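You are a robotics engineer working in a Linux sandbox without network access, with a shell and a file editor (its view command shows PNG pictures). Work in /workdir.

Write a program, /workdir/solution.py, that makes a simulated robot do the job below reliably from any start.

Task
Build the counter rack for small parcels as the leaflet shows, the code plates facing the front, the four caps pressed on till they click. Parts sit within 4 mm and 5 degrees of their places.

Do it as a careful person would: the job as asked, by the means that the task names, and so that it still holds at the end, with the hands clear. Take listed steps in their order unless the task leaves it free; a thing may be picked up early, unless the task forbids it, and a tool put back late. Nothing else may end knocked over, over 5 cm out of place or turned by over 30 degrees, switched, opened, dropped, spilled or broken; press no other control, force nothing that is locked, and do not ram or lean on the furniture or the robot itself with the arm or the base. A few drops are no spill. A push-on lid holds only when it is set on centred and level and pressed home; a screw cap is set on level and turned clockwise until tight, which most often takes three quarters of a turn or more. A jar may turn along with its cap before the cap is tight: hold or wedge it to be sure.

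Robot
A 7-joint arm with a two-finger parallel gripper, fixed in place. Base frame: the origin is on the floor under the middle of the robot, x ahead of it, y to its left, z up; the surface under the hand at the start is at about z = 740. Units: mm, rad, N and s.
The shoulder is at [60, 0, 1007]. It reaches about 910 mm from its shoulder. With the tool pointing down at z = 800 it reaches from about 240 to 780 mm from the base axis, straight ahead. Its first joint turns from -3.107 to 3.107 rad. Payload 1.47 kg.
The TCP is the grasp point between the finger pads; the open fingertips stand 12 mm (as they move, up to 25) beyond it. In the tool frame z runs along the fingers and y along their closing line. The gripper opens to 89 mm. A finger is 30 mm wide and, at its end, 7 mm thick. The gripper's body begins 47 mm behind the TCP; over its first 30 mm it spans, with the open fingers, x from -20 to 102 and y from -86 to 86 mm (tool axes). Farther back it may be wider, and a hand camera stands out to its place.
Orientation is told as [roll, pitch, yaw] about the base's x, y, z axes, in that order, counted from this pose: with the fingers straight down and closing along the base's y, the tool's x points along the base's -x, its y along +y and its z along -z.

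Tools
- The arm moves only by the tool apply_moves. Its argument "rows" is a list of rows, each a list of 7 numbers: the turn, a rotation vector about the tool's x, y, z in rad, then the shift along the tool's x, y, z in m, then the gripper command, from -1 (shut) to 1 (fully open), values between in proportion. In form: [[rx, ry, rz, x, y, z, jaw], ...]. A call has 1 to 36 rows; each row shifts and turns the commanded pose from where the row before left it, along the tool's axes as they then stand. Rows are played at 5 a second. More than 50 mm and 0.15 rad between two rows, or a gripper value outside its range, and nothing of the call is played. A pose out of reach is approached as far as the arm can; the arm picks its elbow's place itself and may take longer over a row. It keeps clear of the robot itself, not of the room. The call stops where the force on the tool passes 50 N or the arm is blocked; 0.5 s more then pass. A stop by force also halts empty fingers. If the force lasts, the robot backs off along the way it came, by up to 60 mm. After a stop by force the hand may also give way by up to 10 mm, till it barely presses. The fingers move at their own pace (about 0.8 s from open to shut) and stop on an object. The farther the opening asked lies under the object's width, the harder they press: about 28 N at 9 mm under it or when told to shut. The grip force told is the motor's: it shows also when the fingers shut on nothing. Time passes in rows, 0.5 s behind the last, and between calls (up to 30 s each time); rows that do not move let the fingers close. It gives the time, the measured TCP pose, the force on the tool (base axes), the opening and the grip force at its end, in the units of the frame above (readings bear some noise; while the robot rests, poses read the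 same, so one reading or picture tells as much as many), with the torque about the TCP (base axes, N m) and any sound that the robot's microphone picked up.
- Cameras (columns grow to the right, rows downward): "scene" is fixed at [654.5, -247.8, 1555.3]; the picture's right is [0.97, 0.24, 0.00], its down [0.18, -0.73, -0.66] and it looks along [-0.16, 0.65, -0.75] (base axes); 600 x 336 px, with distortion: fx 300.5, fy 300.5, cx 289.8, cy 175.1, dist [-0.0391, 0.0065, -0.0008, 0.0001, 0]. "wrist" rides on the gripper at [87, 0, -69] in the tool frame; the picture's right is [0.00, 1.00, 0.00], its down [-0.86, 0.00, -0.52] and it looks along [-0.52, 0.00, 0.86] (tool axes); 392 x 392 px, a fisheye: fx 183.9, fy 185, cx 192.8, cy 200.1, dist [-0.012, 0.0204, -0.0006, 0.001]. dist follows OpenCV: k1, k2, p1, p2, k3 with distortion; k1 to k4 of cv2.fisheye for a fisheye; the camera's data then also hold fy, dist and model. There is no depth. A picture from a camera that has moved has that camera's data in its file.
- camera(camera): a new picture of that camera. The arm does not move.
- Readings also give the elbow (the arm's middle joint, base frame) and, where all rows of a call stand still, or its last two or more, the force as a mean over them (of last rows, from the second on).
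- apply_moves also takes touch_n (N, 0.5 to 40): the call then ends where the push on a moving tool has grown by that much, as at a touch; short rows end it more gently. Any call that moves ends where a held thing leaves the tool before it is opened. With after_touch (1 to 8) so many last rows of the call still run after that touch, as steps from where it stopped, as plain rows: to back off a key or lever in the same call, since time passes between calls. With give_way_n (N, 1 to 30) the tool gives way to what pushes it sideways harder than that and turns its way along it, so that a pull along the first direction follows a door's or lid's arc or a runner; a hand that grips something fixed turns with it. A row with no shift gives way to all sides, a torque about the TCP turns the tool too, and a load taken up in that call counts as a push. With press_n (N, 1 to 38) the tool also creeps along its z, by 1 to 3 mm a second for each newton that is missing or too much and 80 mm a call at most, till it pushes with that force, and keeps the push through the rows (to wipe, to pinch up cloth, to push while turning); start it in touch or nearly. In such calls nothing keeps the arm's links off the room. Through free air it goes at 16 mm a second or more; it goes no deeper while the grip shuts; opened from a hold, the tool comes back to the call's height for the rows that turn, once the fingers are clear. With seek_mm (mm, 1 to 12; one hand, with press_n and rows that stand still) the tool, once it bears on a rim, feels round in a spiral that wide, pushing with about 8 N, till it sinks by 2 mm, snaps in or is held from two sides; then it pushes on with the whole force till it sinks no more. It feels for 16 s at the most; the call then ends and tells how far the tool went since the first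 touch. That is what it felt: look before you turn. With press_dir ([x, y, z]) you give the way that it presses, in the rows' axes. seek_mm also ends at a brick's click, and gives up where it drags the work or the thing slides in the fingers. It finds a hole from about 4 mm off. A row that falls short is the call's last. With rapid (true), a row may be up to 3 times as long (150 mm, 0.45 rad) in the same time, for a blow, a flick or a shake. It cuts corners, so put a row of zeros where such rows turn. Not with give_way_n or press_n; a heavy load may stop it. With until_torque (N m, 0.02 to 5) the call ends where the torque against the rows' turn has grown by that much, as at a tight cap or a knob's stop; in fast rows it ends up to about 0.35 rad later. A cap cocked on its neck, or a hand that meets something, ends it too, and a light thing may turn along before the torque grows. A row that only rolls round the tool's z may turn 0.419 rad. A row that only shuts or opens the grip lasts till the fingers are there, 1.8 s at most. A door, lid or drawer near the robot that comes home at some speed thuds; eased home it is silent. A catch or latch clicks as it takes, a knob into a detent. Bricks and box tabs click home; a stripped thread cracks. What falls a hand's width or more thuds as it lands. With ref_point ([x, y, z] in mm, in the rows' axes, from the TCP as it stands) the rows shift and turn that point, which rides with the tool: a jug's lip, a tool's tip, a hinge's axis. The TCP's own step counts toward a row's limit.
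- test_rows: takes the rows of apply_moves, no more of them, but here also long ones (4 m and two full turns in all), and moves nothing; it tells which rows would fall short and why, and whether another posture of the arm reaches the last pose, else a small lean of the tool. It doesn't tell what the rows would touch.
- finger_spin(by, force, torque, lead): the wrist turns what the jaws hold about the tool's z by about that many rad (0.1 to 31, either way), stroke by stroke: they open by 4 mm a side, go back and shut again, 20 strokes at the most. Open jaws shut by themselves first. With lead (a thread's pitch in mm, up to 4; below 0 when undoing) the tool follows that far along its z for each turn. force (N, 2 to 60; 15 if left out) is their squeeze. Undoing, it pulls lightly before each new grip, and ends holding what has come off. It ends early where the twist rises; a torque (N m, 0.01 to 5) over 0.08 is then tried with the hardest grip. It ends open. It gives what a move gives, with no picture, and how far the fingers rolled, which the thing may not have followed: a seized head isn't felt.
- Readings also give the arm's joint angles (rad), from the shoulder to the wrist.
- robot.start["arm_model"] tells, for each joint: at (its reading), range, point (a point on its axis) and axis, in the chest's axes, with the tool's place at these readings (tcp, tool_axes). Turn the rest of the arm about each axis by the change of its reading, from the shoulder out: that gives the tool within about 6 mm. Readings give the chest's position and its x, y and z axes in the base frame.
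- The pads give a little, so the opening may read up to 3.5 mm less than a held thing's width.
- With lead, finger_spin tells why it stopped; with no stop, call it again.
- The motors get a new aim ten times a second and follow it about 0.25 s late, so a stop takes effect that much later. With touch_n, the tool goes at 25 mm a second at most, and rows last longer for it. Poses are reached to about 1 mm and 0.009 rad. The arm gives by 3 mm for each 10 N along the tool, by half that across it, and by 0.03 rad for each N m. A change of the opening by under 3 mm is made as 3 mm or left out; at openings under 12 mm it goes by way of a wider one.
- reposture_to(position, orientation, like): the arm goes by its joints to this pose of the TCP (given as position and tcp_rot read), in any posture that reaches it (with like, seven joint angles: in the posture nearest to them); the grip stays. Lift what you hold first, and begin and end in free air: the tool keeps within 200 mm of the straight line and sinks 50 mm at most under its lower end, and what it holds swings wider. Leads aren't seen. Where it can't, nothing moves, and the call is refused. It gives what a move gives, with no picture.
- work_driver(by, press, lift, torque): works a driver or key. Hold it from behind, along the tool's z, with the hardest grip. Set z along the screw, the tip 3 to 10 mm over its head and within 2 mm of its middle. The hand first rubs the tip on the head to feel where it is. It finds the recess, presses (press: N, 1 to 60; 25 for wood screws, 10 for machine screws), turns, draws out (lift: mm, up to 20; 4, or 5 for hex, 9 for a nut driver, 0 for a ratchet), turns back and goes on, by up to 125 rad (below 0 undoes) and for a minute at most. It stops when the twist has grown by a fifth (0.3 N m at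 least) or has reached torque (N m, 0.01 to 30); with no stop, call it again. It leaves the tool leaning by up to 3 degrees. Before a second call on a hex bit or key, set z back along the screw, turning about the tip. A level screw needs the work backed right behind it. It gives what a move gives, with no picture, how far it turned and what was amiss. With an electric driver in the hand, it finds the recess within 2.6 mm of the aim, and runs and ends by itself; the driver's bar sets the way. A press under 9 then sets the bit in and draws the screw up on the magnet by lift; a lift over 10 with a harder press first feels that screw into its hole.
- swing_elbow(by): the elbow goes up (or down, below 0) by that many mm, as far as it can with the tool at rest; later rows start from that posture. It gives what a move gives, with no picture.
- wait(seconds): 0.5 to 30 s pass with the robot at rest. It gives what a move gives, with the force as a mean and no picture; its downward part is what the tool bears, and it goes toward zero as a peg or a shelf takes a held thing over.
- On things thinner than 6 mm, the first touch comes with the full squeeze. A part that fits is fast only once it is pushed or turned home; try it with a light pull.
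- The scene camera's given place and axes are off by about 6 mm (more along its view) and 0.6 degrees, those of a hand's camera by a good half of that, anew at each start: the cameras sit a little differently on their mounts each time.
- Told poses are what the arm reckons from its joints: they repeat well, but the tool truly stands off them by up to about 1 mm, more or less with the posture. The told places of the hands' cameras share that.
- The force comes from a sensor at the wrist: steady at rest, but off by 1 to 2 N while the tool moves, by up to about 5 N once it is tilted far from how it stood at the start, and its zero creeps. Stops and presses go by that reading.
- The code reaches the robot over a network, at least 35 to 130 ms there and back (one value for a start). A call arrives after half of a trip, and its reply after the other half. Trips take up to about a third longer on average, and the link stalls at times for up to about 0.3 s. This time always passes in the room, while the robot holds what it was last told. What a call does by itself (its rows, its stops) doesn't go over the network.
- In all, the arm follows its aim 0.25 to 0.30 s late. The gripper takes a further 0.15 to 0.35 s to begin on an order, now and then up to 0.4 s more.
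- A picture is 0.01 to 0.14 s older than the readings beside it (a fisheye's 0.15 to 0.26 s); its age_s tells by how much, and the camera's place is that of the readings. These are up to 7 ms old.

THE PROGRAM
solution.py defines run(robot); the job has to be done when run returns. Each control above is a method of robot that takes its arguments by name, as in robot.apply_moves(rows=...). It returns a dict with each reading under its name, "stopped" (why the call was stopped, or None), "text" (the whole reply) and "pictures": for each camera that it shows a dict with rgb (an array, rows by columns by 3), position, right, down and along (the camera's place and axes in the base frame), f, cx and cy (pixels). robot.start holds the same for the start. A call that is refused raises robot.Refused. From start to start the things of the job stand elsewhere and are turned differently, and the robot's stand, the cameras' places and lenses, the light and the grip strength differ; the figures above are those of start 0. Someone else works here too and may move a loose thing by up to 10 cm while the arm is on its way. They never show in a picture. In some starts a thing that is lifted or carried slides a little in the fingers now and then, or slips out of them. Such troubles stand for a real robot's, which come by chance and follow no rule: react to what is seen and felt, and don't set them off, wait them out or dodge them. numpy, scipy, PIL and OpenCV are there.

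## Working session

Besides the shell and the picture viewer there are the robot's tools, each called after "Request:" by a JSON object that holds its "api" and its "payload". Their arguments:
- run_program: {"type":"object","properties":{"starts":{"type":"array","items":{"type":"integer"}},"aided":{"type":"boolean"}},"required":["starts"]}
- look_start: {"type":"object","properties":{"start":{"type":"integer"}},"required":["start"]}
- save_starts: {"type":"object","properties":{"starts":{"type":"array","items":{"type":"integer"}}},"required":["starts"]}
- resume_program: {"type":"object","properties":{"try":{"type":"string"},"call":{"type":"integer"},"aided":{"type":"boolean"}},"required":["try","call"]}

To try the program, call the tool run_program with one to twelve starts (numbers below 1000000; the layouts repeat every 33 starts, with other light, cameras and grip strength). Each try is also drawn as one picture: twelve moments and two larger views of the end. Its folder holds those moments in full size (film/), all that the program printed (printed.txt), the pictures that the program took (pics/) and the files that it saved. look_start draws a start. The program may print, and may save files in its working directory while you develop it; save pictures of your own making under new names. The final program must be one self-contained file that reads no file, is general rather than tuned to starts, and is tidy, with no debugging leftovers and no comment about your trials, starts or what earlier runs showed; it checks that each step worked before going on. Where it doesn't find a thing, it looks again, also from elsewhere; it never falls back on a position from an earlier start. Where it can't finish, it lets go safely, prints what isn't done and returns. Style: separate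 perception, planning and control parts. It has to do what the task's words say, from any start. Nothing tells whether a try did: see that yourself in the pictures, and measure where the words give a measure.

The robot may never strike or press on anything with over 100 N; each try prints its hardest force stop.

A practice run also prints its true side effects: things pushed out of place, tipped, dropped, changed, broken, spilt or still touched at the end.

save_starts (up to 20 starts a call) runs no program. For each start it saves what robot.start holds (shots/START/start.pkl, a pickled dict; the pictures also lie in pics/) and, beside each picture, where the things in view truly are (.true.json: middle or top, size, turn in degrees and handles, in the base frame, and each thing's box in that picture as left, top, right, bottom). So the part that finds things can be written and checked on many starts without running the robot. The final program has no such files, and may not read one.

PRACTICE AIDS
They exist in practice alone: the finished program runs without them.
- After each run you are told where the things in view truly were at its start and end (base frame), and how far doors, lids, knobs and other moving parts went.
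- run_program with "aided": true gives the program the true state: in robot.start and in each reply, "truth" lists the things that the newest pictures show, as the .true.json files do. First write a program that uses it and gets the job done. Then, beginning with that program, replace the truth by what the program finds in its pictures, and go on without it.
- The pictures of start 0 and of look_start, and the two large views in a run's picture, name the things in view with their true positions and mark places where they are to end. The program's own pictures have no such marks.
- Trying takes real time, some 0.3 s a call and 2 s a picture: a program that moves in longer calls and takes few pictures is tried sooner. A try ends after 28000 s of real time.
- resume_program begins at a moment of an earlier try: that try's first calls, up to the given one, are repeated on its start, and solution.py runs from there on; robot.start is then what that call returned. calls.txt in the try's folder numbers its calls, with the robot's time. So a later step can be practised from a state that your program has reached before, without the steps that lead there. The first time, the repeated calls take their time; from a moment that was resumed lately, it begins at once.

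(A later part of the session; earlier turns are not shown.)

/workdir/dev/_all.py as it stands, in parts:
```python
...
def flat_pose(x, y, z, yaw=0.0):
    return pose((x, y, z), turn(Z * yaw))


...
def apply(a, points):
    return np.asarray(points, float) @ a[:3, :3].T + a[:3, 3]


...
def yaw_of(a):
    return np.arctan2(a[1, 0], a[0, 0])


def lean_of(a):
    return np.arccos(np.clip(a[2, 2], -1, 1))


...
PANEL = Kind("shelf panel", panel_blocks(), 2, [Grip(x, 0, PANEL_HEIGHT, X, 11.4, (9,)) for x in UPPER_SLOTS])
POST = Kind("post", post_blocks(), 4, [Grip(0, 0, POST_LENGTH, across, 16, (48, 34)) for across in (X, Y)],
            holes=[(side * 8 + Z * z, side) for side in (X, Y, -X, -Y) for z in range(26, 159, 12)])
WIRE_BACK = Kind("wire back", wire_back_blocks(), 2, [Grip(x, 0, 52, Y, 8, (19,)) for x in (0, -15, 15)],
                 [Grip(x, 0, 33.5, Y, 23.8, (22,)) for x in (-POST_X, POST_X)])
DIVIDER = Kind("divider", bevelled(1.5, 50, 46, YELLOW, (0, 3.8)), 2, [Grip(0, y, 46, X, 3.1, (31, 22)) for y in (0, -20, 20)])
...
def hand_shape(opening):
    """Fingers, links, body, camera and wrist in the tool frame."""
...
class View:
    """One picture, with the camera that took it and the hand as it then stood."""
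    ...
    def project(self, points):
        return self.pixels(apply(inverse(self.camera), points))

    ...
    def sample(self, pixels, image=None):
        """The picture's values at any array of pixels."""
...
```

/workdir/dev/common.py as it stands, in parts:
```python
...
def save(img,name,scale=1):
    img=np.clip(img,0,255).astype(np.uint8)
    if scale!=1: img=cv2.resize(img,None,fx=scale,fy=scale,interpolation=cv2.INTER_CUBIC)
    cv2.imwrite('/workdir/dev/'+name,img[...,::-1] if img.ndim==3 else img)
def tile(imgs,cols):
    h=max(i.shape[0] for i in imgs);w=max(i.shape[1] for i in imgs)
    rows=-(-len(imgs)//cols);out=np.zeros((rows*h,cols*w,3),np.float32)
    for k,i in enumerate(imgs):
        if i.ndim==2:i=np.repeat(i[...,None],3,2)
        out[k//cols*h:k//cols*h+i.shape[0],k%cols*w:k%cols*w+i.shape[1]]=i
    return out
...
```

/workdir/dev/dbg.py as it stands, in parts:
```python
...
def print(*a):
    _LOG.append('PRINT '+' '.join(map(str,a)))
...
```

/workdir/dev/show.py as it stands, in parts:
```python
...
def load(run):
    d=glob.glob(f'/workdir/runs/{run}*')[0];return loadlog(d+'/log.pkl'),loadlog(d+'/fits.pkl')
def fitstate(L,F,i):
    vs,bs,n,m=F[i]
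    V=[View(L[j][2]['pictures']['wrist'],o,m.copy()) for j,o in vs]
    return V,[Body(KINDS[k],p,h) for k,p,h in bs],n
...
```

```bash
cd /workdir; cat src/80*; cat dev/mk.sh; cat dev/dbg.py
```

```text
# ======================================================================================
# Control: the job
# ======================================================================================


class Trouble(Exception):
    """A step did not go as planned."""


class Job:
    """Builds the rack, step by step."""

    ATTEMPTS = 6

    def __init__(self, robot):
        self.arm = Arm(robot)
        self.planner = Planner(Kinematics(robot.start))
        self.scene = Scene()
        self.layout = Layout(self.planner, self.scene)
        self.steps = leaflet_steps()
        self.held = self.grasp = None
        self.calibrated = self.plates_read = self.surveyed = False
        self.overviews = 0

    @property
    def base(self):
        return self.scene.of(BASE)[0]

    # ---- moving -------------------------------------------------------------------------

    def hand_points(self):
        points = hand_shape(round(max(self.arm.opening, self.arm.jaw))).skin
        return np.r_[points, apply(self.held.pose, self.held.shape.skin)] if self.held else points

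    def feel(self, tools, **options):
        """Moves, and makes sure that the part is still in the hand; returns why the arm stopped, or None."""
        stopped = self.arm.follow(tools, **options)
        if self.held and self.arm.opening < self.grasp.grip.width / 2:
            lost, self.held = self.held, None
            self.scene.bodies.remove(lost)
            raise Trouble(f"the {lost.kind.name} slipped out of the fingers")
        return stopped

    def move(self, tools, **options):
        stopped = self.feel(tools, **options)
        if stopped:
            raise Trouble(f"the arm was stopped: {stopped}")

    def travel(self, goal):
        legs = self.planner.route(self.arm.aim, goal, self.scene.bodies, self.hand_points())
        if legs is None:
            raise Trouble("there is no free way for the arm")
        self.move([tool for leg in legs for tool in leg + leg[-1:]])

    def look_from(self, tool):
        self.travel(tool)
        return self.arm.look()

    def back_off(self):
        """Takes the hand, or what it holds, straight out of whatever it is near."""
        arm = self.arm
        if not self.held and self.grasp and arm.jaw == 0:
            arm.set_jaw(self.grasp.opening)
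        way = Z if self.held else -arm.aim[:3, 2]
        lift = np.clip(8 - Relief(self.scene.bodies, 4).clearance(arm.aim, self.hand_points()), 0, 110 if self.held else 50)
        self.feel([shifted(arm.aim, way * lift)], step=10)

    # ---- finding ------------------------------------------------------------------------

    def overview(self):
        """Pictures straight down from an arc over the table; each overview takes another arc than the last."""
        radius, height, lead = ((500, 1150, 0), (560, 1120, 10), (440, 1170, -10))[self.overviews % 3]
        self.overviews += 1
        bearings = np.radians(np.array([-28, 2, 32, 60, 88]) + lead)
        if self.planner.kinematics.bearing(self.arm.aim) > bearings[2]:
            bearings = bearings[::-1]
        tools = self.planner.tools([[bearing, radius, height, np.pi / 2, 0.54, 0] for bearing in bearings])
        return [self.look_from(tool @ pose(-CAMERA_MOUNT[:3, 3])) for tool in tools]

    def survey(self):
        """Finds everything on the table afresh."""
        scene = self.scene
        if not self.held:
            self.arm.jaw = MAX_OPENING
        top = TopMap(self.overview(), scene.table)
        missing = scene.find_holders(top)
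        if missing:
            raise Trouble(f"the {missing[0].name} was not found")
        scene.table = top.table
        if not self.calibrated:
            top = TopMap(top.views + self.calibrate(top.views), scene.table)
            scene.find_holders(top)
        if not self.plates_read:
            self.read_plates()
        scene.find_parts(top)
        self.surveyed = True

    def calibrate(self, overview):
        """Looks at the base from all round to learn the camera's mount and which side is the front."""
        base, around = self.base, self.scene.without(self.base)
        bearing, radius = self.planner.state(base.pose @ pose(rotation=FINGERS_DOWN))[:2]
        relief, views = Relief(self.scene.bodies, 26), []
        for yaw in (-2.3, -0.8, 0.8, 2.3):
            tool = self.planner.tools([bearing, min(radius, 620), 860, np.pi + yaw, 0, 0])[0]
            views.append(self.look_from(relief.lifted(tool, self.hand_points(), 16)))
        calibrate(views + nearest_views(overview, base), around, base)
        sides = [Body(BASE, base.pose @ side) for side in (np.eye(4), HALF_TURN)]
        base.pose = max(sides, key=lambda side: fit(views, around, [Freedom([side], STANDING)])[0]).pose
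        calibrate(views + nearest_views(overview, base), around, base)
        if min(fit([view], around, [Freedom([Body(BASE, base.pose)], SETTLED)])[0] for view in views) < GOOD_SHARE:
            self.arm.mount[:] = 0
            raise Trouble("the base is not where it was seen")
        self.calibrated = True
        return views

    def read_plates(self):
        """Looks at the faces of the code plates in the tray."""
        tray = self.scene.of(TRAY)[0]
        tools = [tray.pose @ flat_pose(0, TRAY_POCKETS[0][1], 130, yaw) @ pose(rotation=FINGERS_DOWN)
                 for yaw in (np.pi / 2, -np.pi / 2)]
        view = self.look_from(tools[self.planner.strain(tools).argmin()])
        if not (self.scene.track([view], tray, rough(TRAY)) and self.scene.read_plates(view, tray)):
            raise Trouble("the code plates were not made out")
        self.plates_read = True

    # ---- taking a part ------------------------------------------------------------------

    def grip(self, part, grips, goal):
        """Looks at the part from close by and shuts the fingers on it, in a way that suits its goal."""
        arm = self.arm
        for _ in range(3):
            grasp, before = self.planner.grasp(part, grips, goal, self.scene.bodies)[1], part.pose
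            if grasp is None:
                raise Trouble(f"the {part.kind.name} cannot be gripped where it is")
            arm.jaw, self.grasp = grasp.opening, grasp
            view = self.look_from(grasp.withdrawn(part.pose, Planner.HOVER))
            if not self.scene.track([view], part, IN_SLOT if part.carrier else rough(part.kind)):
                raise Trouble(f"the {part.kind.name} is not where it was seen")
            distance, angle = gap(before, part.pose)
            if distance < 5 and angle < 0.06:
                break
        tool = part.pose @ grasp.tool
        self.move([grasp.withdrawn(part.pose, 8)], step=20)
        if arm.follow([tool], step=5, touch_n=5) and gap(arm.tool, tool)[0] > 3.5:
            raise Trouble(f"the fingers met something on the way to the {part.kind.name}")
        arm.set_jaw(0)
        if not max(grasp.grip.width - 4, grasp.grip.width / 2) < arm.opening < grasp.grip.width + 2.5:
            raise Trouble(f"the {part.kind.name} is not between the fingers")

    def take(self, part, grips, goal):
        self.grip(part, grips, goal)
        lift = self.planner.rise(part, part.pose, self.scene.bodies) + 4
        part.pose = self.grasp.between_pads(inverse(self.arm.tool) @ part.pose)
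        part.held, part.carrier, self.held = True, None, part
        self.move([shifted(self.arm.aim, Z * lift)], step=12)

    def release(self):
        """Opens the fingers and draws them back."""
        arm, grasp = self.arm, self.grasp
        if self.held:
            self.held.pose, self.held.held, self.held = arm.tool @ self.held.pose, False, None
        arm.set_jaw(grasp.release)
        self.move([arm.aim @ pose(-Z * (grasp.depth + 25) / np.cos(grasp.tilt))], step=15)

    # ---- making room --------------------------------------------------------------------

    def put_down(self, at):
        """Stands the held part at that pose."""
        goal = at @ inverse(self.held.pose)
        self.travel(shifted(goal, Z * (self.planner.rise(self.held, at, self.scene.bodies) + 20)))
        self.feel([shifted(goal, -Z * 6)], step=5, touch_n=4)
        self.release()

    def set_aside(self, part, seat, later):
        """Moves a part to a free place, from which it can be taken to its seat when its turn comes."""
        at = self.layout.free_place(part, seat, later)
        if at is None:
            raise Trouble(f"there is no better place for the {part.kind.name}")
        self.take(part, part.kind.grips + part.kind.handles, at)
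        self.put_down(at @ self.grasp.symmetry)
        if not self.scene.track([self.arm.look()], part, rough(part.kind)):
            raise Trouble(f"the {part.kind.name} is not where it was put")

    def make_room(self):
        """Draws the base into easy reach, and sets aside what would be out of reach when its turn comes."""
        base = self.base
        at, blocking = self.layout.base_place(base)
        for part in blocking:
            self.set_aside(part, *self.layout.turns(self.steps, base, at)[part])
        if at is not base.pose:
            self.grip(base, BASE.handles, at)
            self.move([self.arm.aim, shifted(self.arm.aim, np.r_[(at - base.pose)[:2, 3], 0])], step=4)
            self.scene.move(base, at)
            self.release()
            if not self.scene.track([self.arm.look()], base, rough(BASE)):
                raise Trouble("the base is not where it was drawn")
        for part in self.layout.turns(self.steps, base, base.pose):
            seat, later = self.layout.turns(self.steps, base, base.pose)[part]
            if self.layout.awkward(part, seat, later):
                self.set_aside(part, seat, later)

    # ---- seating a part -----------------------------------------------------------------

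    def choose(self, step):
        """The part for a step that is easiest to take."""
        spare = [part for part in self.scene.of(step.kind) if part.carrier is not self.base]
        if not spare:
            raise Trouble(f"no {step.kind.name} was found")
        seat = step.target(self.base)
        return min(spare, key=lambda part: np.linalg.norm(part.middle - self.base.middle) / 500
                   + self.planner.grasp(part, part.kind.grips, seat, self.scene.bodies)[0])

    def align(self, step, views):
        """Fits the rack and the held part in the pictures; returns the tool pose that seats the part."""
        part, bodies = self.held, self.scene.bodies
        if not self.scene.track(views, self.base, STANDING):
            raise Trouble("the base is not where it was seen")
        if step.supports:
            fit(views, bodies, [Freedom([support.part], SEATED) for support in step.supports])
        part.pose = self.grasp.between_pads(part.pose)
        if refine_held(views[-1], bodies, part, self.grasp.pads) < 0.25:
            raise Trouble(f"the {part.kind.name} is not made out in the hand")
        return step.target(self.base) @ self.grasp.symmetry @ inverse(part.pose)

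    def put(self, step):
        """Brings the held part over its seat by sight and lowers it by feel."""
        arm, part = self.arm, self.held
        seat = step.target(self.base) @ self.grasp.symmetry
        goal, rise = seat @ inverse(part.pose), self.planner.rise(part, seat, self.scene.bodies)
        aside = goal[:3, 1] * -np.sign(goal[:2, 1] @ goal[:2, 3]) * 30
        above = Relief(self.scene.bodies, 12).lifted(shifted(goal, Z * rise + aside), self.hand_points(), 12)
        views = [self.look_from(above)]
        goal = self.align(step, views)
        self.move([shifted(goal, Z * (above[2, 3] - goal[2, 3])), shifted(goal, Z * rise)], step=15)
        for offset in ((0, 0), (0, 0), (0, 1.2), (0, -1.2), (1.5, 0), (-1.5, 0)):
            if arm.tool[2, 3] - goal[2, 3] > step.entry + 10:
                self.feel([shifted(goal, Z * (step.entry + 6))], step=5, touch_n=4)
            goal = self.align(step, views + [arm.look()]) @ pose((*offset, 0))
            self.move([shifted(goal, Z * (step.entry + 4))], step=6)
            if self.lower(step, goal):
                return
            self.move([shifted(arm.aim, Z * (goal[2, 3] + step.entry + 6 - arm.aim[2, 3]))], step=10)
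        raise Trouble(f"the {part.kind.name} does not go into its place")

    def lower(self, step, goal):
        """Lowers the held part to its seat by feel; returns whether it got there."""
        arm = self.arm
        arm.heard = ""
        for force, pace in ((3, 4), (12, 2)):
            self.feel([shifted(goal, -Z * 7)], step=pace, touch_n=force)
            height = arm.tool[2, 3] - goal[2, 3]
            if height < 2 or height > step.entry - 1.5:
                break
        if step.kind is CAP and height < 6 and "snap" not in arm.heard:
            self.feel([shifted(goal, -Z * 25)], step=2, touch_n=22)
        return "snap" in arm.heard if step.kind is CAP else height < 3.5

    def check(self, step, part):
        """Looks whether the part that was let go sits in its place."""
        part.pose = step.target(self.base) @ self.grasp.symmetry
        rack = Freedom([self.base] + self.scene.load(self.base), SETTLED)
        shares = fit([self.arm.look()], self.scene.bodies, [Freedom([part], SEATED), rack])
        distance, angle = gap(self.base.pose @ step.seat @ self.grasp.symmetry, part.pose)
        if shares[0] < 0.3 or distance > 5.5 or angle > 0.09:
            raise Trouble(f"the {part.kind.name} does not sit in its place")
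        step.part, step.symmetry, part.carrier = part, self.grasp.symmetry, self.base

    def build(self, step):
        if not self.held:
            self.take(self.choose(step), step.kind.grips, step.target(self.base))
        part = self.held
        self.put(step)
        self.release()
        self.check(step, part)

    # ---- the whole job ------------------------------------------------------------------

    def persist(self, step):
        """Does a step; after any trouble it backs off, looks at everything again and tries anew."""
        for _ in range(self.ATTEMPTS):
            try:
                if not self.surveyed:
                    self.back_off()
                    self.survey()
                    if not self.held:
                        self.make_room()
                self.build(step)
                return True
            except Trouble as trouble:
                print(f"{step.kind.name}: {trouble}")
                self.surveyed = False
        return False

    def run(self):
        done = all(self.persist(step) for step in self.steps)
        self.back_off()
        self.travel(self.planner.tools([0.7, 380, 1080, np.pi, 0, 0])[0])
        print("The rack is built." if done else "Not done: " + ", ".join(s.kind.name for s in self.steps if not s.part))


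def run(robot):
    Job(robot).run()
#!/bin/bash
# usage: mk.sh [extra dev files]
cd /workdir; cat src/*.py "$@" > solution.py


# ---- development hooks ----
import pickle as _pickle, traceback as _tb, time as _time
_pr=print
def print(*a):
    _LOG.append('PRINT '+' '.join(map(str,a)))
np.set_printoptions(precision=1,suppress=True,linewidth=200)
_LOG=[];_FITS=[];_G={}
def _p(*a):
    _LOG.append(f"[{len(_G['rec'].log)-1:3d} {_G['job'].arm.reading.get('clock',0):5.0f}] "+' '.join(str(x) for x in a))
class _Rec:
    def __init__(s,robot): s._r=robot;s.start=robot.start;s.Refused=robot.Refused;s.log=[('start',{},robot.start)]
    def __getattr__(s,name):
        f=getattr(s._r,name)
        def call(**kw):
            r=f(**kw);s.log.append((name,kw,r));return r
        return call
def _tw(t): return '('+' '.join(f'{v:.1f}' for v in t[:3])+' | '+' '.join(f'{v:.1f}' for v in np.degrees(t[3:]))+')'
_fit=fit
def fit(views,scene,freedoms,*a,**k):
    r=_fit(views,scene,freedoms,*a,**k)
    if _G.get('verbose'):
        _FITS.append(([(v.index,round(v.opening)) for v in views],[(b.kind.name,b.pose,b.held) for b in list(dict.fromkeys([b for f in freedoms for b in f.bodies]+list(scene)))],sum(len(f.bodies) for f in freedoms),views[0].mount.copy()))
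        _p(f'  fit#{len(_FITS)-1}',*[f"{f.bodies[0].kind.name}{'*'*f.bodies[0].held} {s:.2f} {_tw(f.twist)};" for f,s in zip(freedoms,r)])
    return r
_vi=View.__init__
def _vinit(s,picture,opening,mount):
    _vi(s,picture,opening,mount);s.index=len(_G['rec'].log)-1;s.opening=opening
View.__init__=_vinit
_follow=Arm.follow
def _fol(s,tools,**k):
    r=_follow(s,tools,**k)
    if _G.get('verbose') and (r or 'touch_n' in k):
        _p('  follow',k,'stop:',str(r)[11:17]+str(r)[19:40] if r else None,'left',_tw(twist_between(tools[-1],s.tool)) if len(tools) else '','F',s.force,'w',s.opening,s.reading.get('heard',''))
    return r
Arm.follow=_fol
def _wrap(cls,name,after):
    f=getattr(cls,name)
    def g(s,*a,**k):
        r=f(s,*a,**k);after(s,r,*a,**k);return r
    setattr(cls,name,g)
def _aft_survey(s,r):
    _G['verbose']=True;_p('mount',_tw(s.arm.mount),'offset',s.arm.offset)
    _p('SURVEY',*[f"{b.kind.name[:7]} {b.middle[0]:.0f},{b.middle[1]:.0f},{b.middle[2]:.0f} {np.degrees(yaw_of(b.pose)):.0f}/{np.degrees(lean_of(b.pose)):.0f};" for b in s.scene.bodies if b.carrier is None or 'plate' in b.kind.name])
_wrap(Job,'survey',_aft_survey)
_wrap(Job,'take',lambda s,r,*a,**k:_p('TOOK',s.held.kind.name,'tilt',round(np.degrees(s.grasp.tilt)),'depth',s.grasp.depth,'open',s.grasp.opening,'w',s.arm.opening,'F',s.arm.force,'q',np.array(s.arm.reading['joint angles'])[[2,6]]))
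_wrap(Job,'lower',lambda s,r,step,goal:_p('LOWER',step.kind.name,r,'height %.1f'%(s.arm.tool[2,3]-goal[2,3]),'z in base %.1f'%(inverse(s.base.pose)@s.arm.tool@s.held.pose)[2,3],'q',np.array(s.arm.reading['joint angles'])[[2,6]],s.arm.heard.strip()))
_STATES={}
def _state(s):
    B=s.scene.bodies;ix=lambda b:None if b is None else B.index(b)
    return dict(bodies=[(b.kind.name,b.pose,ix(b.carrier)) for b in B],steps=[(ix(t.part),t.symmetry) for t in s.steps],mount=s.arm.mount.copy(),offsets=s.arm.offsets[-9:],table=np.packbits(s.scene.table),shape=s.scene.table.shape)
def _aft_check(s,r,step,part):
    _p('SEATED',step.kind.name,_tw(twist_between(s.base.pose@step.seat,step.part.pose@inverse(step.symmetry))));_STATES[len(_G['rec'].log)-1]=_state(s)
_wrap(Job,'check',_aft_check)
_wrap(Job,'set_aside',lambda s,r,part,*a:_p('SET ASIDE',part.kind.name,part.middle))
_sv=Job.survey
def _surv(s):
    _G['verbose']=False
    try:_sv(s)
    finally:_G['verbose']=True
Job.survey=_surv
_ti=Trouble.__init__
def _tinit(s,*a):
    _ti(s,*a);_p('TROUBLE',*a);_G.setdefault('troubles',[]).append(str(a[0])[:70])
Trouble.__init__=_tinit
_ji=Job.__init__
def _jinit(s,robot):
    _G['job']=s;_ji(s,robot)
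    if _G.get('resume'):
        S=_G['resume'];K={k.name:k for k in globals().copy().values() if isinstance(k,Kind)}
        B=s.scene.bodies=[Body(K[n],p) for n,p,_ in S['bodies']]
        for b,(_,_,c) in zip(B,S['bodies']):b.carrier=None if c is None else B[c]
        for t,(i,y) in zip(s.steps,S['steps']):t.part,t.symmetry=(None if i is None else B[i]),y
        s.arm.mount[:]=S['mount'];s.arm.offsets=list(S['offsets']);s.arm.aim=s.arm.tool
        s.scene.table=np.unpackbits(S['table'])[:np.prod(S['shape'])].reshape(S['shape'])
        s.calibrated=s.plates_read=s.surveyed=True;_G['verbose']=True
        _pe=s.persist;s.persist=lambda step:bool(step.part) or _pe(step)
Job.__init__=_jinit
_run=run
def run(robot):
    _G['rec']=rec=_Rec(robot);t=_time.process_time()
    try: _run(rec)
    except Exception as e:
        _LOG.append(_tb.format_exc());_pr('EXC',repr(e)[:200])
    j=_G['job']
    _pr('seated',sum(bool(s.part) for s in j.steps),'calls',len(rec.log),'cpu',round(_time.process_time()-t),'troubles',_G.get('troubles',[])[:6])
    open('log.txt','w').write('\n'.join(_LOG)+'\n')
    _pickle.dump(rec.log,open('log.pkl','wb'));_pickle.dump(_FITS,open('fits.pkl','wb'));_pickle.dump(_STATES,open('states.pkl','wb'))
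```

```bash
cd /workdir; cat dev/common.py dev/h1.py dev/show.py dev/ed.py; cat dev/aid.py | head -40; grep -h -o "stop: [^ ].*left" runs/019_start*/log.txt | sort | uniq -c | sort -rn | head -5; python - <<'E'
import pickle
L=pickle.load(open('runs/019_start8/log.pkl','rb'))
print(set(str(r.get('stopped'))[:150] for n,k,r in L if r.get('stopped') and 'touch' not in str(r.get('stopped'))))
print(L[0][2]['arm_model']['range'])
E
```

```text
import sys,pickle,glob,json,os,time
sys.path.insert(0,'/workdir')
src=''.join(open(f).read() for f in sorted(glob.glob('/workdir/src/*.py')))
exec(compile(src,'/workdir/dev/_all.py','exec'));open('/workdir/dev/_all.py','w').write(src)
np.set_printoptions(precision=2,suppress=True,linewidth=170)
def loadlog(p): return pickle.load(open(p,'rb'))
def save(img,name,scale=1):
    img=np.clip(img,0,255).astype(np.uint8)
    if scale!=1: img=cv2.resize(img,None,fx=scale,fy=scale,interpolation=cv2.INTER_CUBIC)
    cv2.imwrite('/workdir/dev/'+name,img[...,::-1] if img.ndim==3 else img)
def tile(imgs,cols):
    h=max(i.shape[0] for i in imgs);w=max(i.shape[1] for i in imgs)
    rows=-(-len(imgs)//cols);out=np.zeros((rows*h,cols*w,3),np.float32)
    for k,i in enumerate(imgs):
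        if i.ndim==2:i=np.repeat(i[...,None],3,2)
        out[k//cols*h:k//cols*h+i.shape[0],k%cols*w:k%cols*w+i.shape[1]]=i
    return out
def survey_views(n):
    L=loadlog(f'/workdir/runs/009_start{n}/log.pkl');m=np.zeros(6)
    return [View(l[2]['pictures']['wrist'],89,m) for l in L if l[0]=='camera' and l[1]['camera']=='wrist'],L
SURV=(1,3,6,11,12,13,19,22,25,27,28,30)
def truth_of(L):
    T={}
    for l in L:
        for t in l[2].get('truth') or []:
            T[(t['name'],tuple(np.round(np.array(t['centre'])/3)))]=t
    return list(T.values())
def from_truth(T):
    B=[]
    for t in T:
        n=t['name'];c=t['centre'];y=np.radians(t['yaw']);z=t['foot_top_z'][0]
        sh={'rack base':BASE,'rack post':POST,'front beam':FRONT_BEAM,'rear beam':REAR_BEAM,'shelf panel':PANEL,'wire back':WIRE_BACK,'shelf divider':DIVIDER,'code plate':GREEN_PLATE,'post cap':CAP}.get(n)
        if sh is None: continue
        p=flat_pose(c[0],c[1],z,y);mid=(sh.shape.low+sh.shape.high)/2
        if n=='shelf panel':p[2,3]=c[2]-9.5
        p=p@pose((-mid[0],-mid[1],0))
        B.append(Body(sh,p))
    return B
def draw(view,bodies,sc=2,crop=None,show=None,gain=1.3):
    img=cv2.resize(np.clip(view.image*gain,0,255).astype(np.uint8),None,fx=sc,fy=sc,interpolation=cv2.INTER_CUBIC)
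    for b in (bodies if show is None else show):
        o=Outline(view,b,bodies)
        if not len(o):continue
        o.agreement();m,s,_=o.locate();good=o.strength*np.exp(-(o.offset/.9)**4)>.5
        for a,d,g in zip(m,s,good):
            p,q=(((a+k*d*.3+.5)*sc-.5)*16 for k in(-1,1))
            cv2.line(img,tuple(int(v) for v in p),tuple(int(v) for v in q),(0,255,255) if g else (255,0,255),1,cv2.LINE_AA,4)
    if crop: img=img[crop[1]*sc:crop[3]*sc,crop[0]*sc:crop[2]*sc]
    return img

def compare(b,B):
    """error of body b against the nearest true one of its kind: dx,dy,dz,dyaw(deg)"""
    k=GREEN_PLATE if b.kind is PURPLE_PLATE else b.kind
    T=[t for t in B if t.kind is k]
    if not T: return None
    t=min(T,key=lambda t:np.linalg.norm(t.middle-b.middle));n=len(b.kind.symmetries)
    d=(np.degrees(yaw_of(b.pose)-yaw_of(t.pose))+180/n)%(360/n)-180/n
    return np.r_[b.middle-t.middle,d]
exec(open('/workdir/dev/show.py').read().split("if __name__")[0])
def samples():
    for s in (1,2,3,4,5,8,9):
        d=f'/workdir/runs/019_start{s}';L,F=load(f'019_start{s}');H=loadlog(d+'/held.pkl')
        for vi,si,name,p,pivot,dd in H:
            f=[k for k,x in enumerate(F) if x[0][-1][0]==vi and x[1][0][2]]
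            if not f: continue
            V,B,n=fitstate(L,F,f[0]);B[0].pose=p.copy()
            yield s,vi,V[-1],B,pivot,dd,L[si][2]['pictures']['scene']
def telling(view,scene,part,down):
    o=Outline(view,part,scene)
    if not len(o): return 0
    o.match(1.5);sl=np.abs(o.linearise()[1][:,:3]@(part.pose[:3,:3].T@down))
    w=o.weight*np.minimum(sl/0.5,1)**2
    return (w*o.strength*np.exp(-(o.offset/0.9)**2)).sum()/(w.sum()+0.1)
if __name__=='__main__':
  import collections
  R=collections.defaultdict(list)
  for s,vi,v,B,pivot,dd,sp in samples():
    part=B[0];p0=part.pose.copy();down=-v.tool[2,:3]*[1,0,1];down=unit(down)
    sc=[]
    for z in range(-12,13,2):
        part.pose=shifted(p0,down*z);fit([v],B,[Freedom([part],(0.5,0.3,0.5,0.003,0.005,0.003),pivot)],windows=(1.5,));sc.append(telling(v,B,part,down))
    R[part.kind.name].append(sc)
    if dd is not None and 3<np.linalg.norm(dd)<60: print(s,vi,part.kind.name,dd.round(),np.round(np.array(sc)*100).astype(int))
  for k,sc in R.items():
    sc=np.array(sc);b=sc.argmax(1)*2-12
    print(k,len(sc),'mean',(sc.mean(0)*100).round().astype(int),'min0 %.2f'%sc[:,6].min(),'best',collections.Counter(b.tolist()).most_common(),'worst gain',np.sort(sc[:,8:].max(1)-sc[:,6])[-3:])
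# usage: show.py RUN fit# [fit#...]   (overlay of the last view of each fit; 'p12' = plain picture of call 12)
exec(open('/workdir/dev/common.py').read())
KINDS={k.name:k for k in globals().copy().values() if isinstance(k,Kind)}
def load(run):
    d=glob.glob(f'/workdir/runs/{run}*')[0];return loadlog(d+'/log.pkl'),loadlog(d+'/fits.pkl')
def fitstate(L,F,i):
    vs,bs,n,m=F[i]
    V=[View(L[j][2]['pictures']['wrist'],o,m.copy()) for j,o in vs]
    return V,[Body(KINDS[k],p,h) for k,p,h in bs],n
if __name__=='__main__':
    L,F=load(sys.argv[1]);out=[];sc=int(os.environ.get('SC',2));crop=eval(os.environ.get('CROP','(0,20,392,330)'))
    for a in sys.argv[2:]:
        if a[0]=='p':
            im=list(L[int(a[1:])][2]['pictures'].values())[-1]['rgb'].astype(np.float32)*1.3
            out.append(cv2.resize(im,None,fx=sc,fy=sc,interpolation=cv2.INTER_CUBIC)[crop[1]*sc:crop[3]*sc,crop[0]*sc:crop[2]*sc]);continue
        V,B,n=fitstate(L,F,int(a));out.append(draw(V[-1],B,sc,crop,B[:n]))
    save(tile(out,int(os.environ.get('COLS',2))),'a.png')
def sub(p,a,b,n=1):
    import glob
    p=glob.glob('/workdir/src/'+p+'*')[0] if '/' not in p else p
    s=open(p).read();assert s.count(a)>=1,(p,a);assert n==0 or s.count(a)==n,(p,a,s.count(a));open(p,'w').write(s.replace(a,b))

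# ---- data hooks (aided) ----
_TN={'post':'rack post','divider':'shelf divider','cap':'post cap','green code plate':'code plate','purple code plate':'code plate'}
def _truth_held(s,label):
    r=_G['rec'].log[-1][2];p=s.held
    T=[t for t in r.get('truth') or [] if t['name']==_TN.get(p.kind.name,p.kind.name)]
    if not T: return None
    mid=apply(s.arm.tool,p.middle)-s.arm.offset
    t=min(T,key=lambda t:np.linalg.norm(t['centre']-mid));d=t['centre']-mid
    _p('  TRUE',label,p.kind.name,'d(tool)',s.arm.tool[:3,:3].T@d,'tilt',t['tilt'],'foot',t['foot_top_z'][0])
    return s.arm.tool[:3,:3].T@d
def _take_after(s,r,*a,**k):
    s.arm.look();_G['d0']=_truth_held(s,'lift')
_wrap(Job,'take',_take_after)
def refine_held(view,scene,part,pivot):
    s=_G['job'];d=_truth_held(s,'align')
    _G['rec'].camera(camera='scene')
    _G.setdefault('held',[]).append((view.index,len(_G['rec'].log)-1,part.kind.name,part.pose.copy(),pivot,d))
    if d is not None and np.hypot(d[0],d[2])>3.5 and np.linalg.norm(d)<60:
        _G.setdefault('troubles',[]).append(f'SLID {part.kind.name} {d}')
        part.pose=shifted(part.pose,d*[1,0,1]);refine([view],scene,[part],SLID,pivot);return 1
    refine([view],scene,[part],GRIPPED,pivot);return 1
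_run2=run
def run(robot):
    _run2(robot);_pickle.dump(_G.get('held',[]),open('held.pkl','wb'))
Job.ATTEMPTS=3
    104 stop: None left
     40 stop: row 6:he force on the tool  left
     25 stop: row 10the force on the tool left
      9 stop: row 26the force on the tool left
      5 stop: row 4:he force on the tool  left
{"stopped in row 7: the force on the tool changed by as much as was asked; the commanded pose now lies on the row's line, as far along as the tool got", "stopped in row 10: the force on the tool changed by as much as was asked; the commanded pose now lies on the row's line, as far along as the tool got", "stopped in row 11: the force on the tool changed by as much as was asked; the commanded pose now lies on the row's line, as far along as the tool got", "stopped in row 6: the force on the tool changed by as much as was asked; the commanded pose now lies on the row's line, as far along as the tool got", 'stopped in row 24: the held thing left the tool; the commanded pose is now the measured one'}
[[-3.05433, 3.05433], [-2.02458, 2.05949], [-3.05433, 3.05433], [-0.05236, 3.15905], [-3.05433, 3.05433], [-1.65806, 3.10669], [-3.05433, 3.05433]]
```

```bash
cd /workdir; python - <<'E'
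exec(open('/workdir/dev/show.py').read().split("if __name__")[0])
for run,rng in (('019_start5',(262,280)),('019_start8',(160,180)),('018_start4',(0,999)),('018_start5',(0,999))):
    L,F=load(run)
    if rng[1]==999:
        print(run,len(L),[(i,r['stopped'][:45]) for i,(n,k,r) in enumerate(L) if r.get('stopped') and 'left the' in r['stopped']])
    else: print(run,[i for i in range(*rng) if L[i][0]=='camera'],[(i,r['stopped'][:45]) for i,(n,k,r) in enumerate(L) if r.get('stopped') and 'left the' in r['stopped']])
L,F=load('019_start5')
im=[L[i][2]['pictures']['wrist']['rgb'].astype(np.float32)*1.3 for i in (273,275)]
save(tile(im,2),'a.png',2)
print(len(hand_shape(30).skin),len(POST.shape.skin),len(DIVIDER.shape.skin),len(PANEL.shape.skin),len(WIRE_BACK.shape.skin))
E
```

```text
019_start5 [264, 269, 271, 273, 275, 277] [(265, 'stopped in row 13: the held thing left the to')]
019_start8 [163, 168, 170, 172, 174, 176, 179] [(164, 'stopped in row 24: the held thing left the to')]
018_start4 207 [(74, 'stopped in row 22: the held thing left the to')]
018_start5 192 [(133, 'stopped in row 15: the held thing left the to')]
4828 420 348 2668 1324
```

View /workdir/dev/a.png

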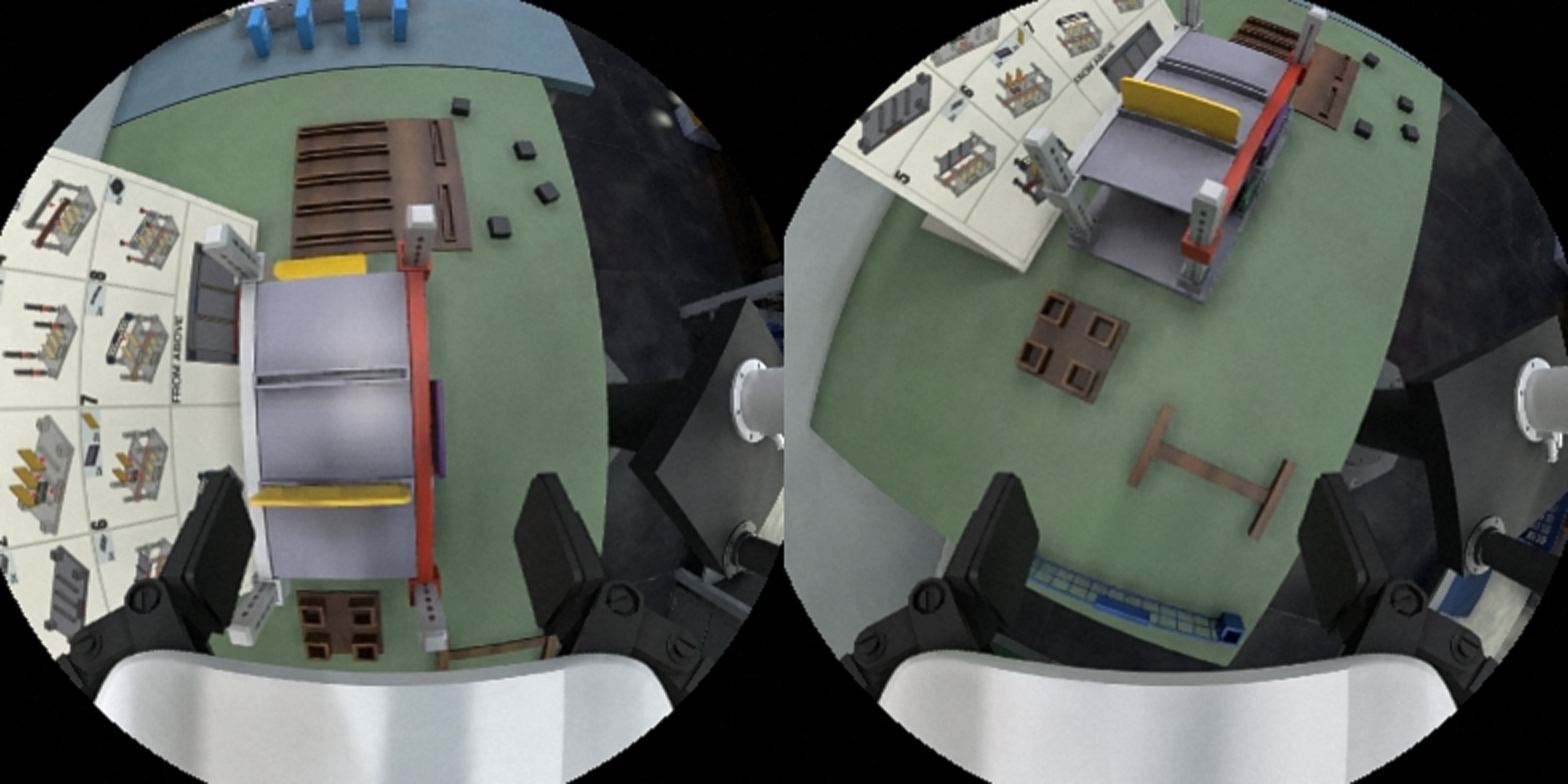

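```bash
cd /workdir; python - <<'E'
exec(open('/workdir/dev/show.py').read().split("if __name__")[0])
L,F=load('019_start5')
i=max(k for k,f in enumerate(F) if f[0][-1][0]<268);V,B,n=fitstate(L,F,i);m=V[0].mount
P0=[b for b in fitstate(L,F,0)[1] if b.kind is PANEL][0].pose
print(P0,np.degrees(lean_of(P0)))
views=[View(L[i][2]['pictures']['wrist'],89,m) for i in (269,271,273,275,277)]
c=flat_pose(P0[0,3],P0[1,3],0,yaw_of(P0));out=[]
g=np.stack(np.meshgrid(np.arange(-120,120,.5),np.arange(-80,80,.5),[0.]),-1)[:,:,0]
for v in views[3:]:
  for z in (750,):
    out.append(v.sample(v.project(apply(c,g+Z*z)))*1.4)
# held divider seen from the scene camera is too coarse; use tray pictures
save(tile(out,2),'a.png',1.5)
E
```

```text
[[  0.65  -0.76   0.   198.18]
 [  0.76   0.65   0.   507.9 ]
 [ -0.    -0.     1.   754.82]
 [  0.     0.     0.     1.  ]] 0.040350269895404904
```

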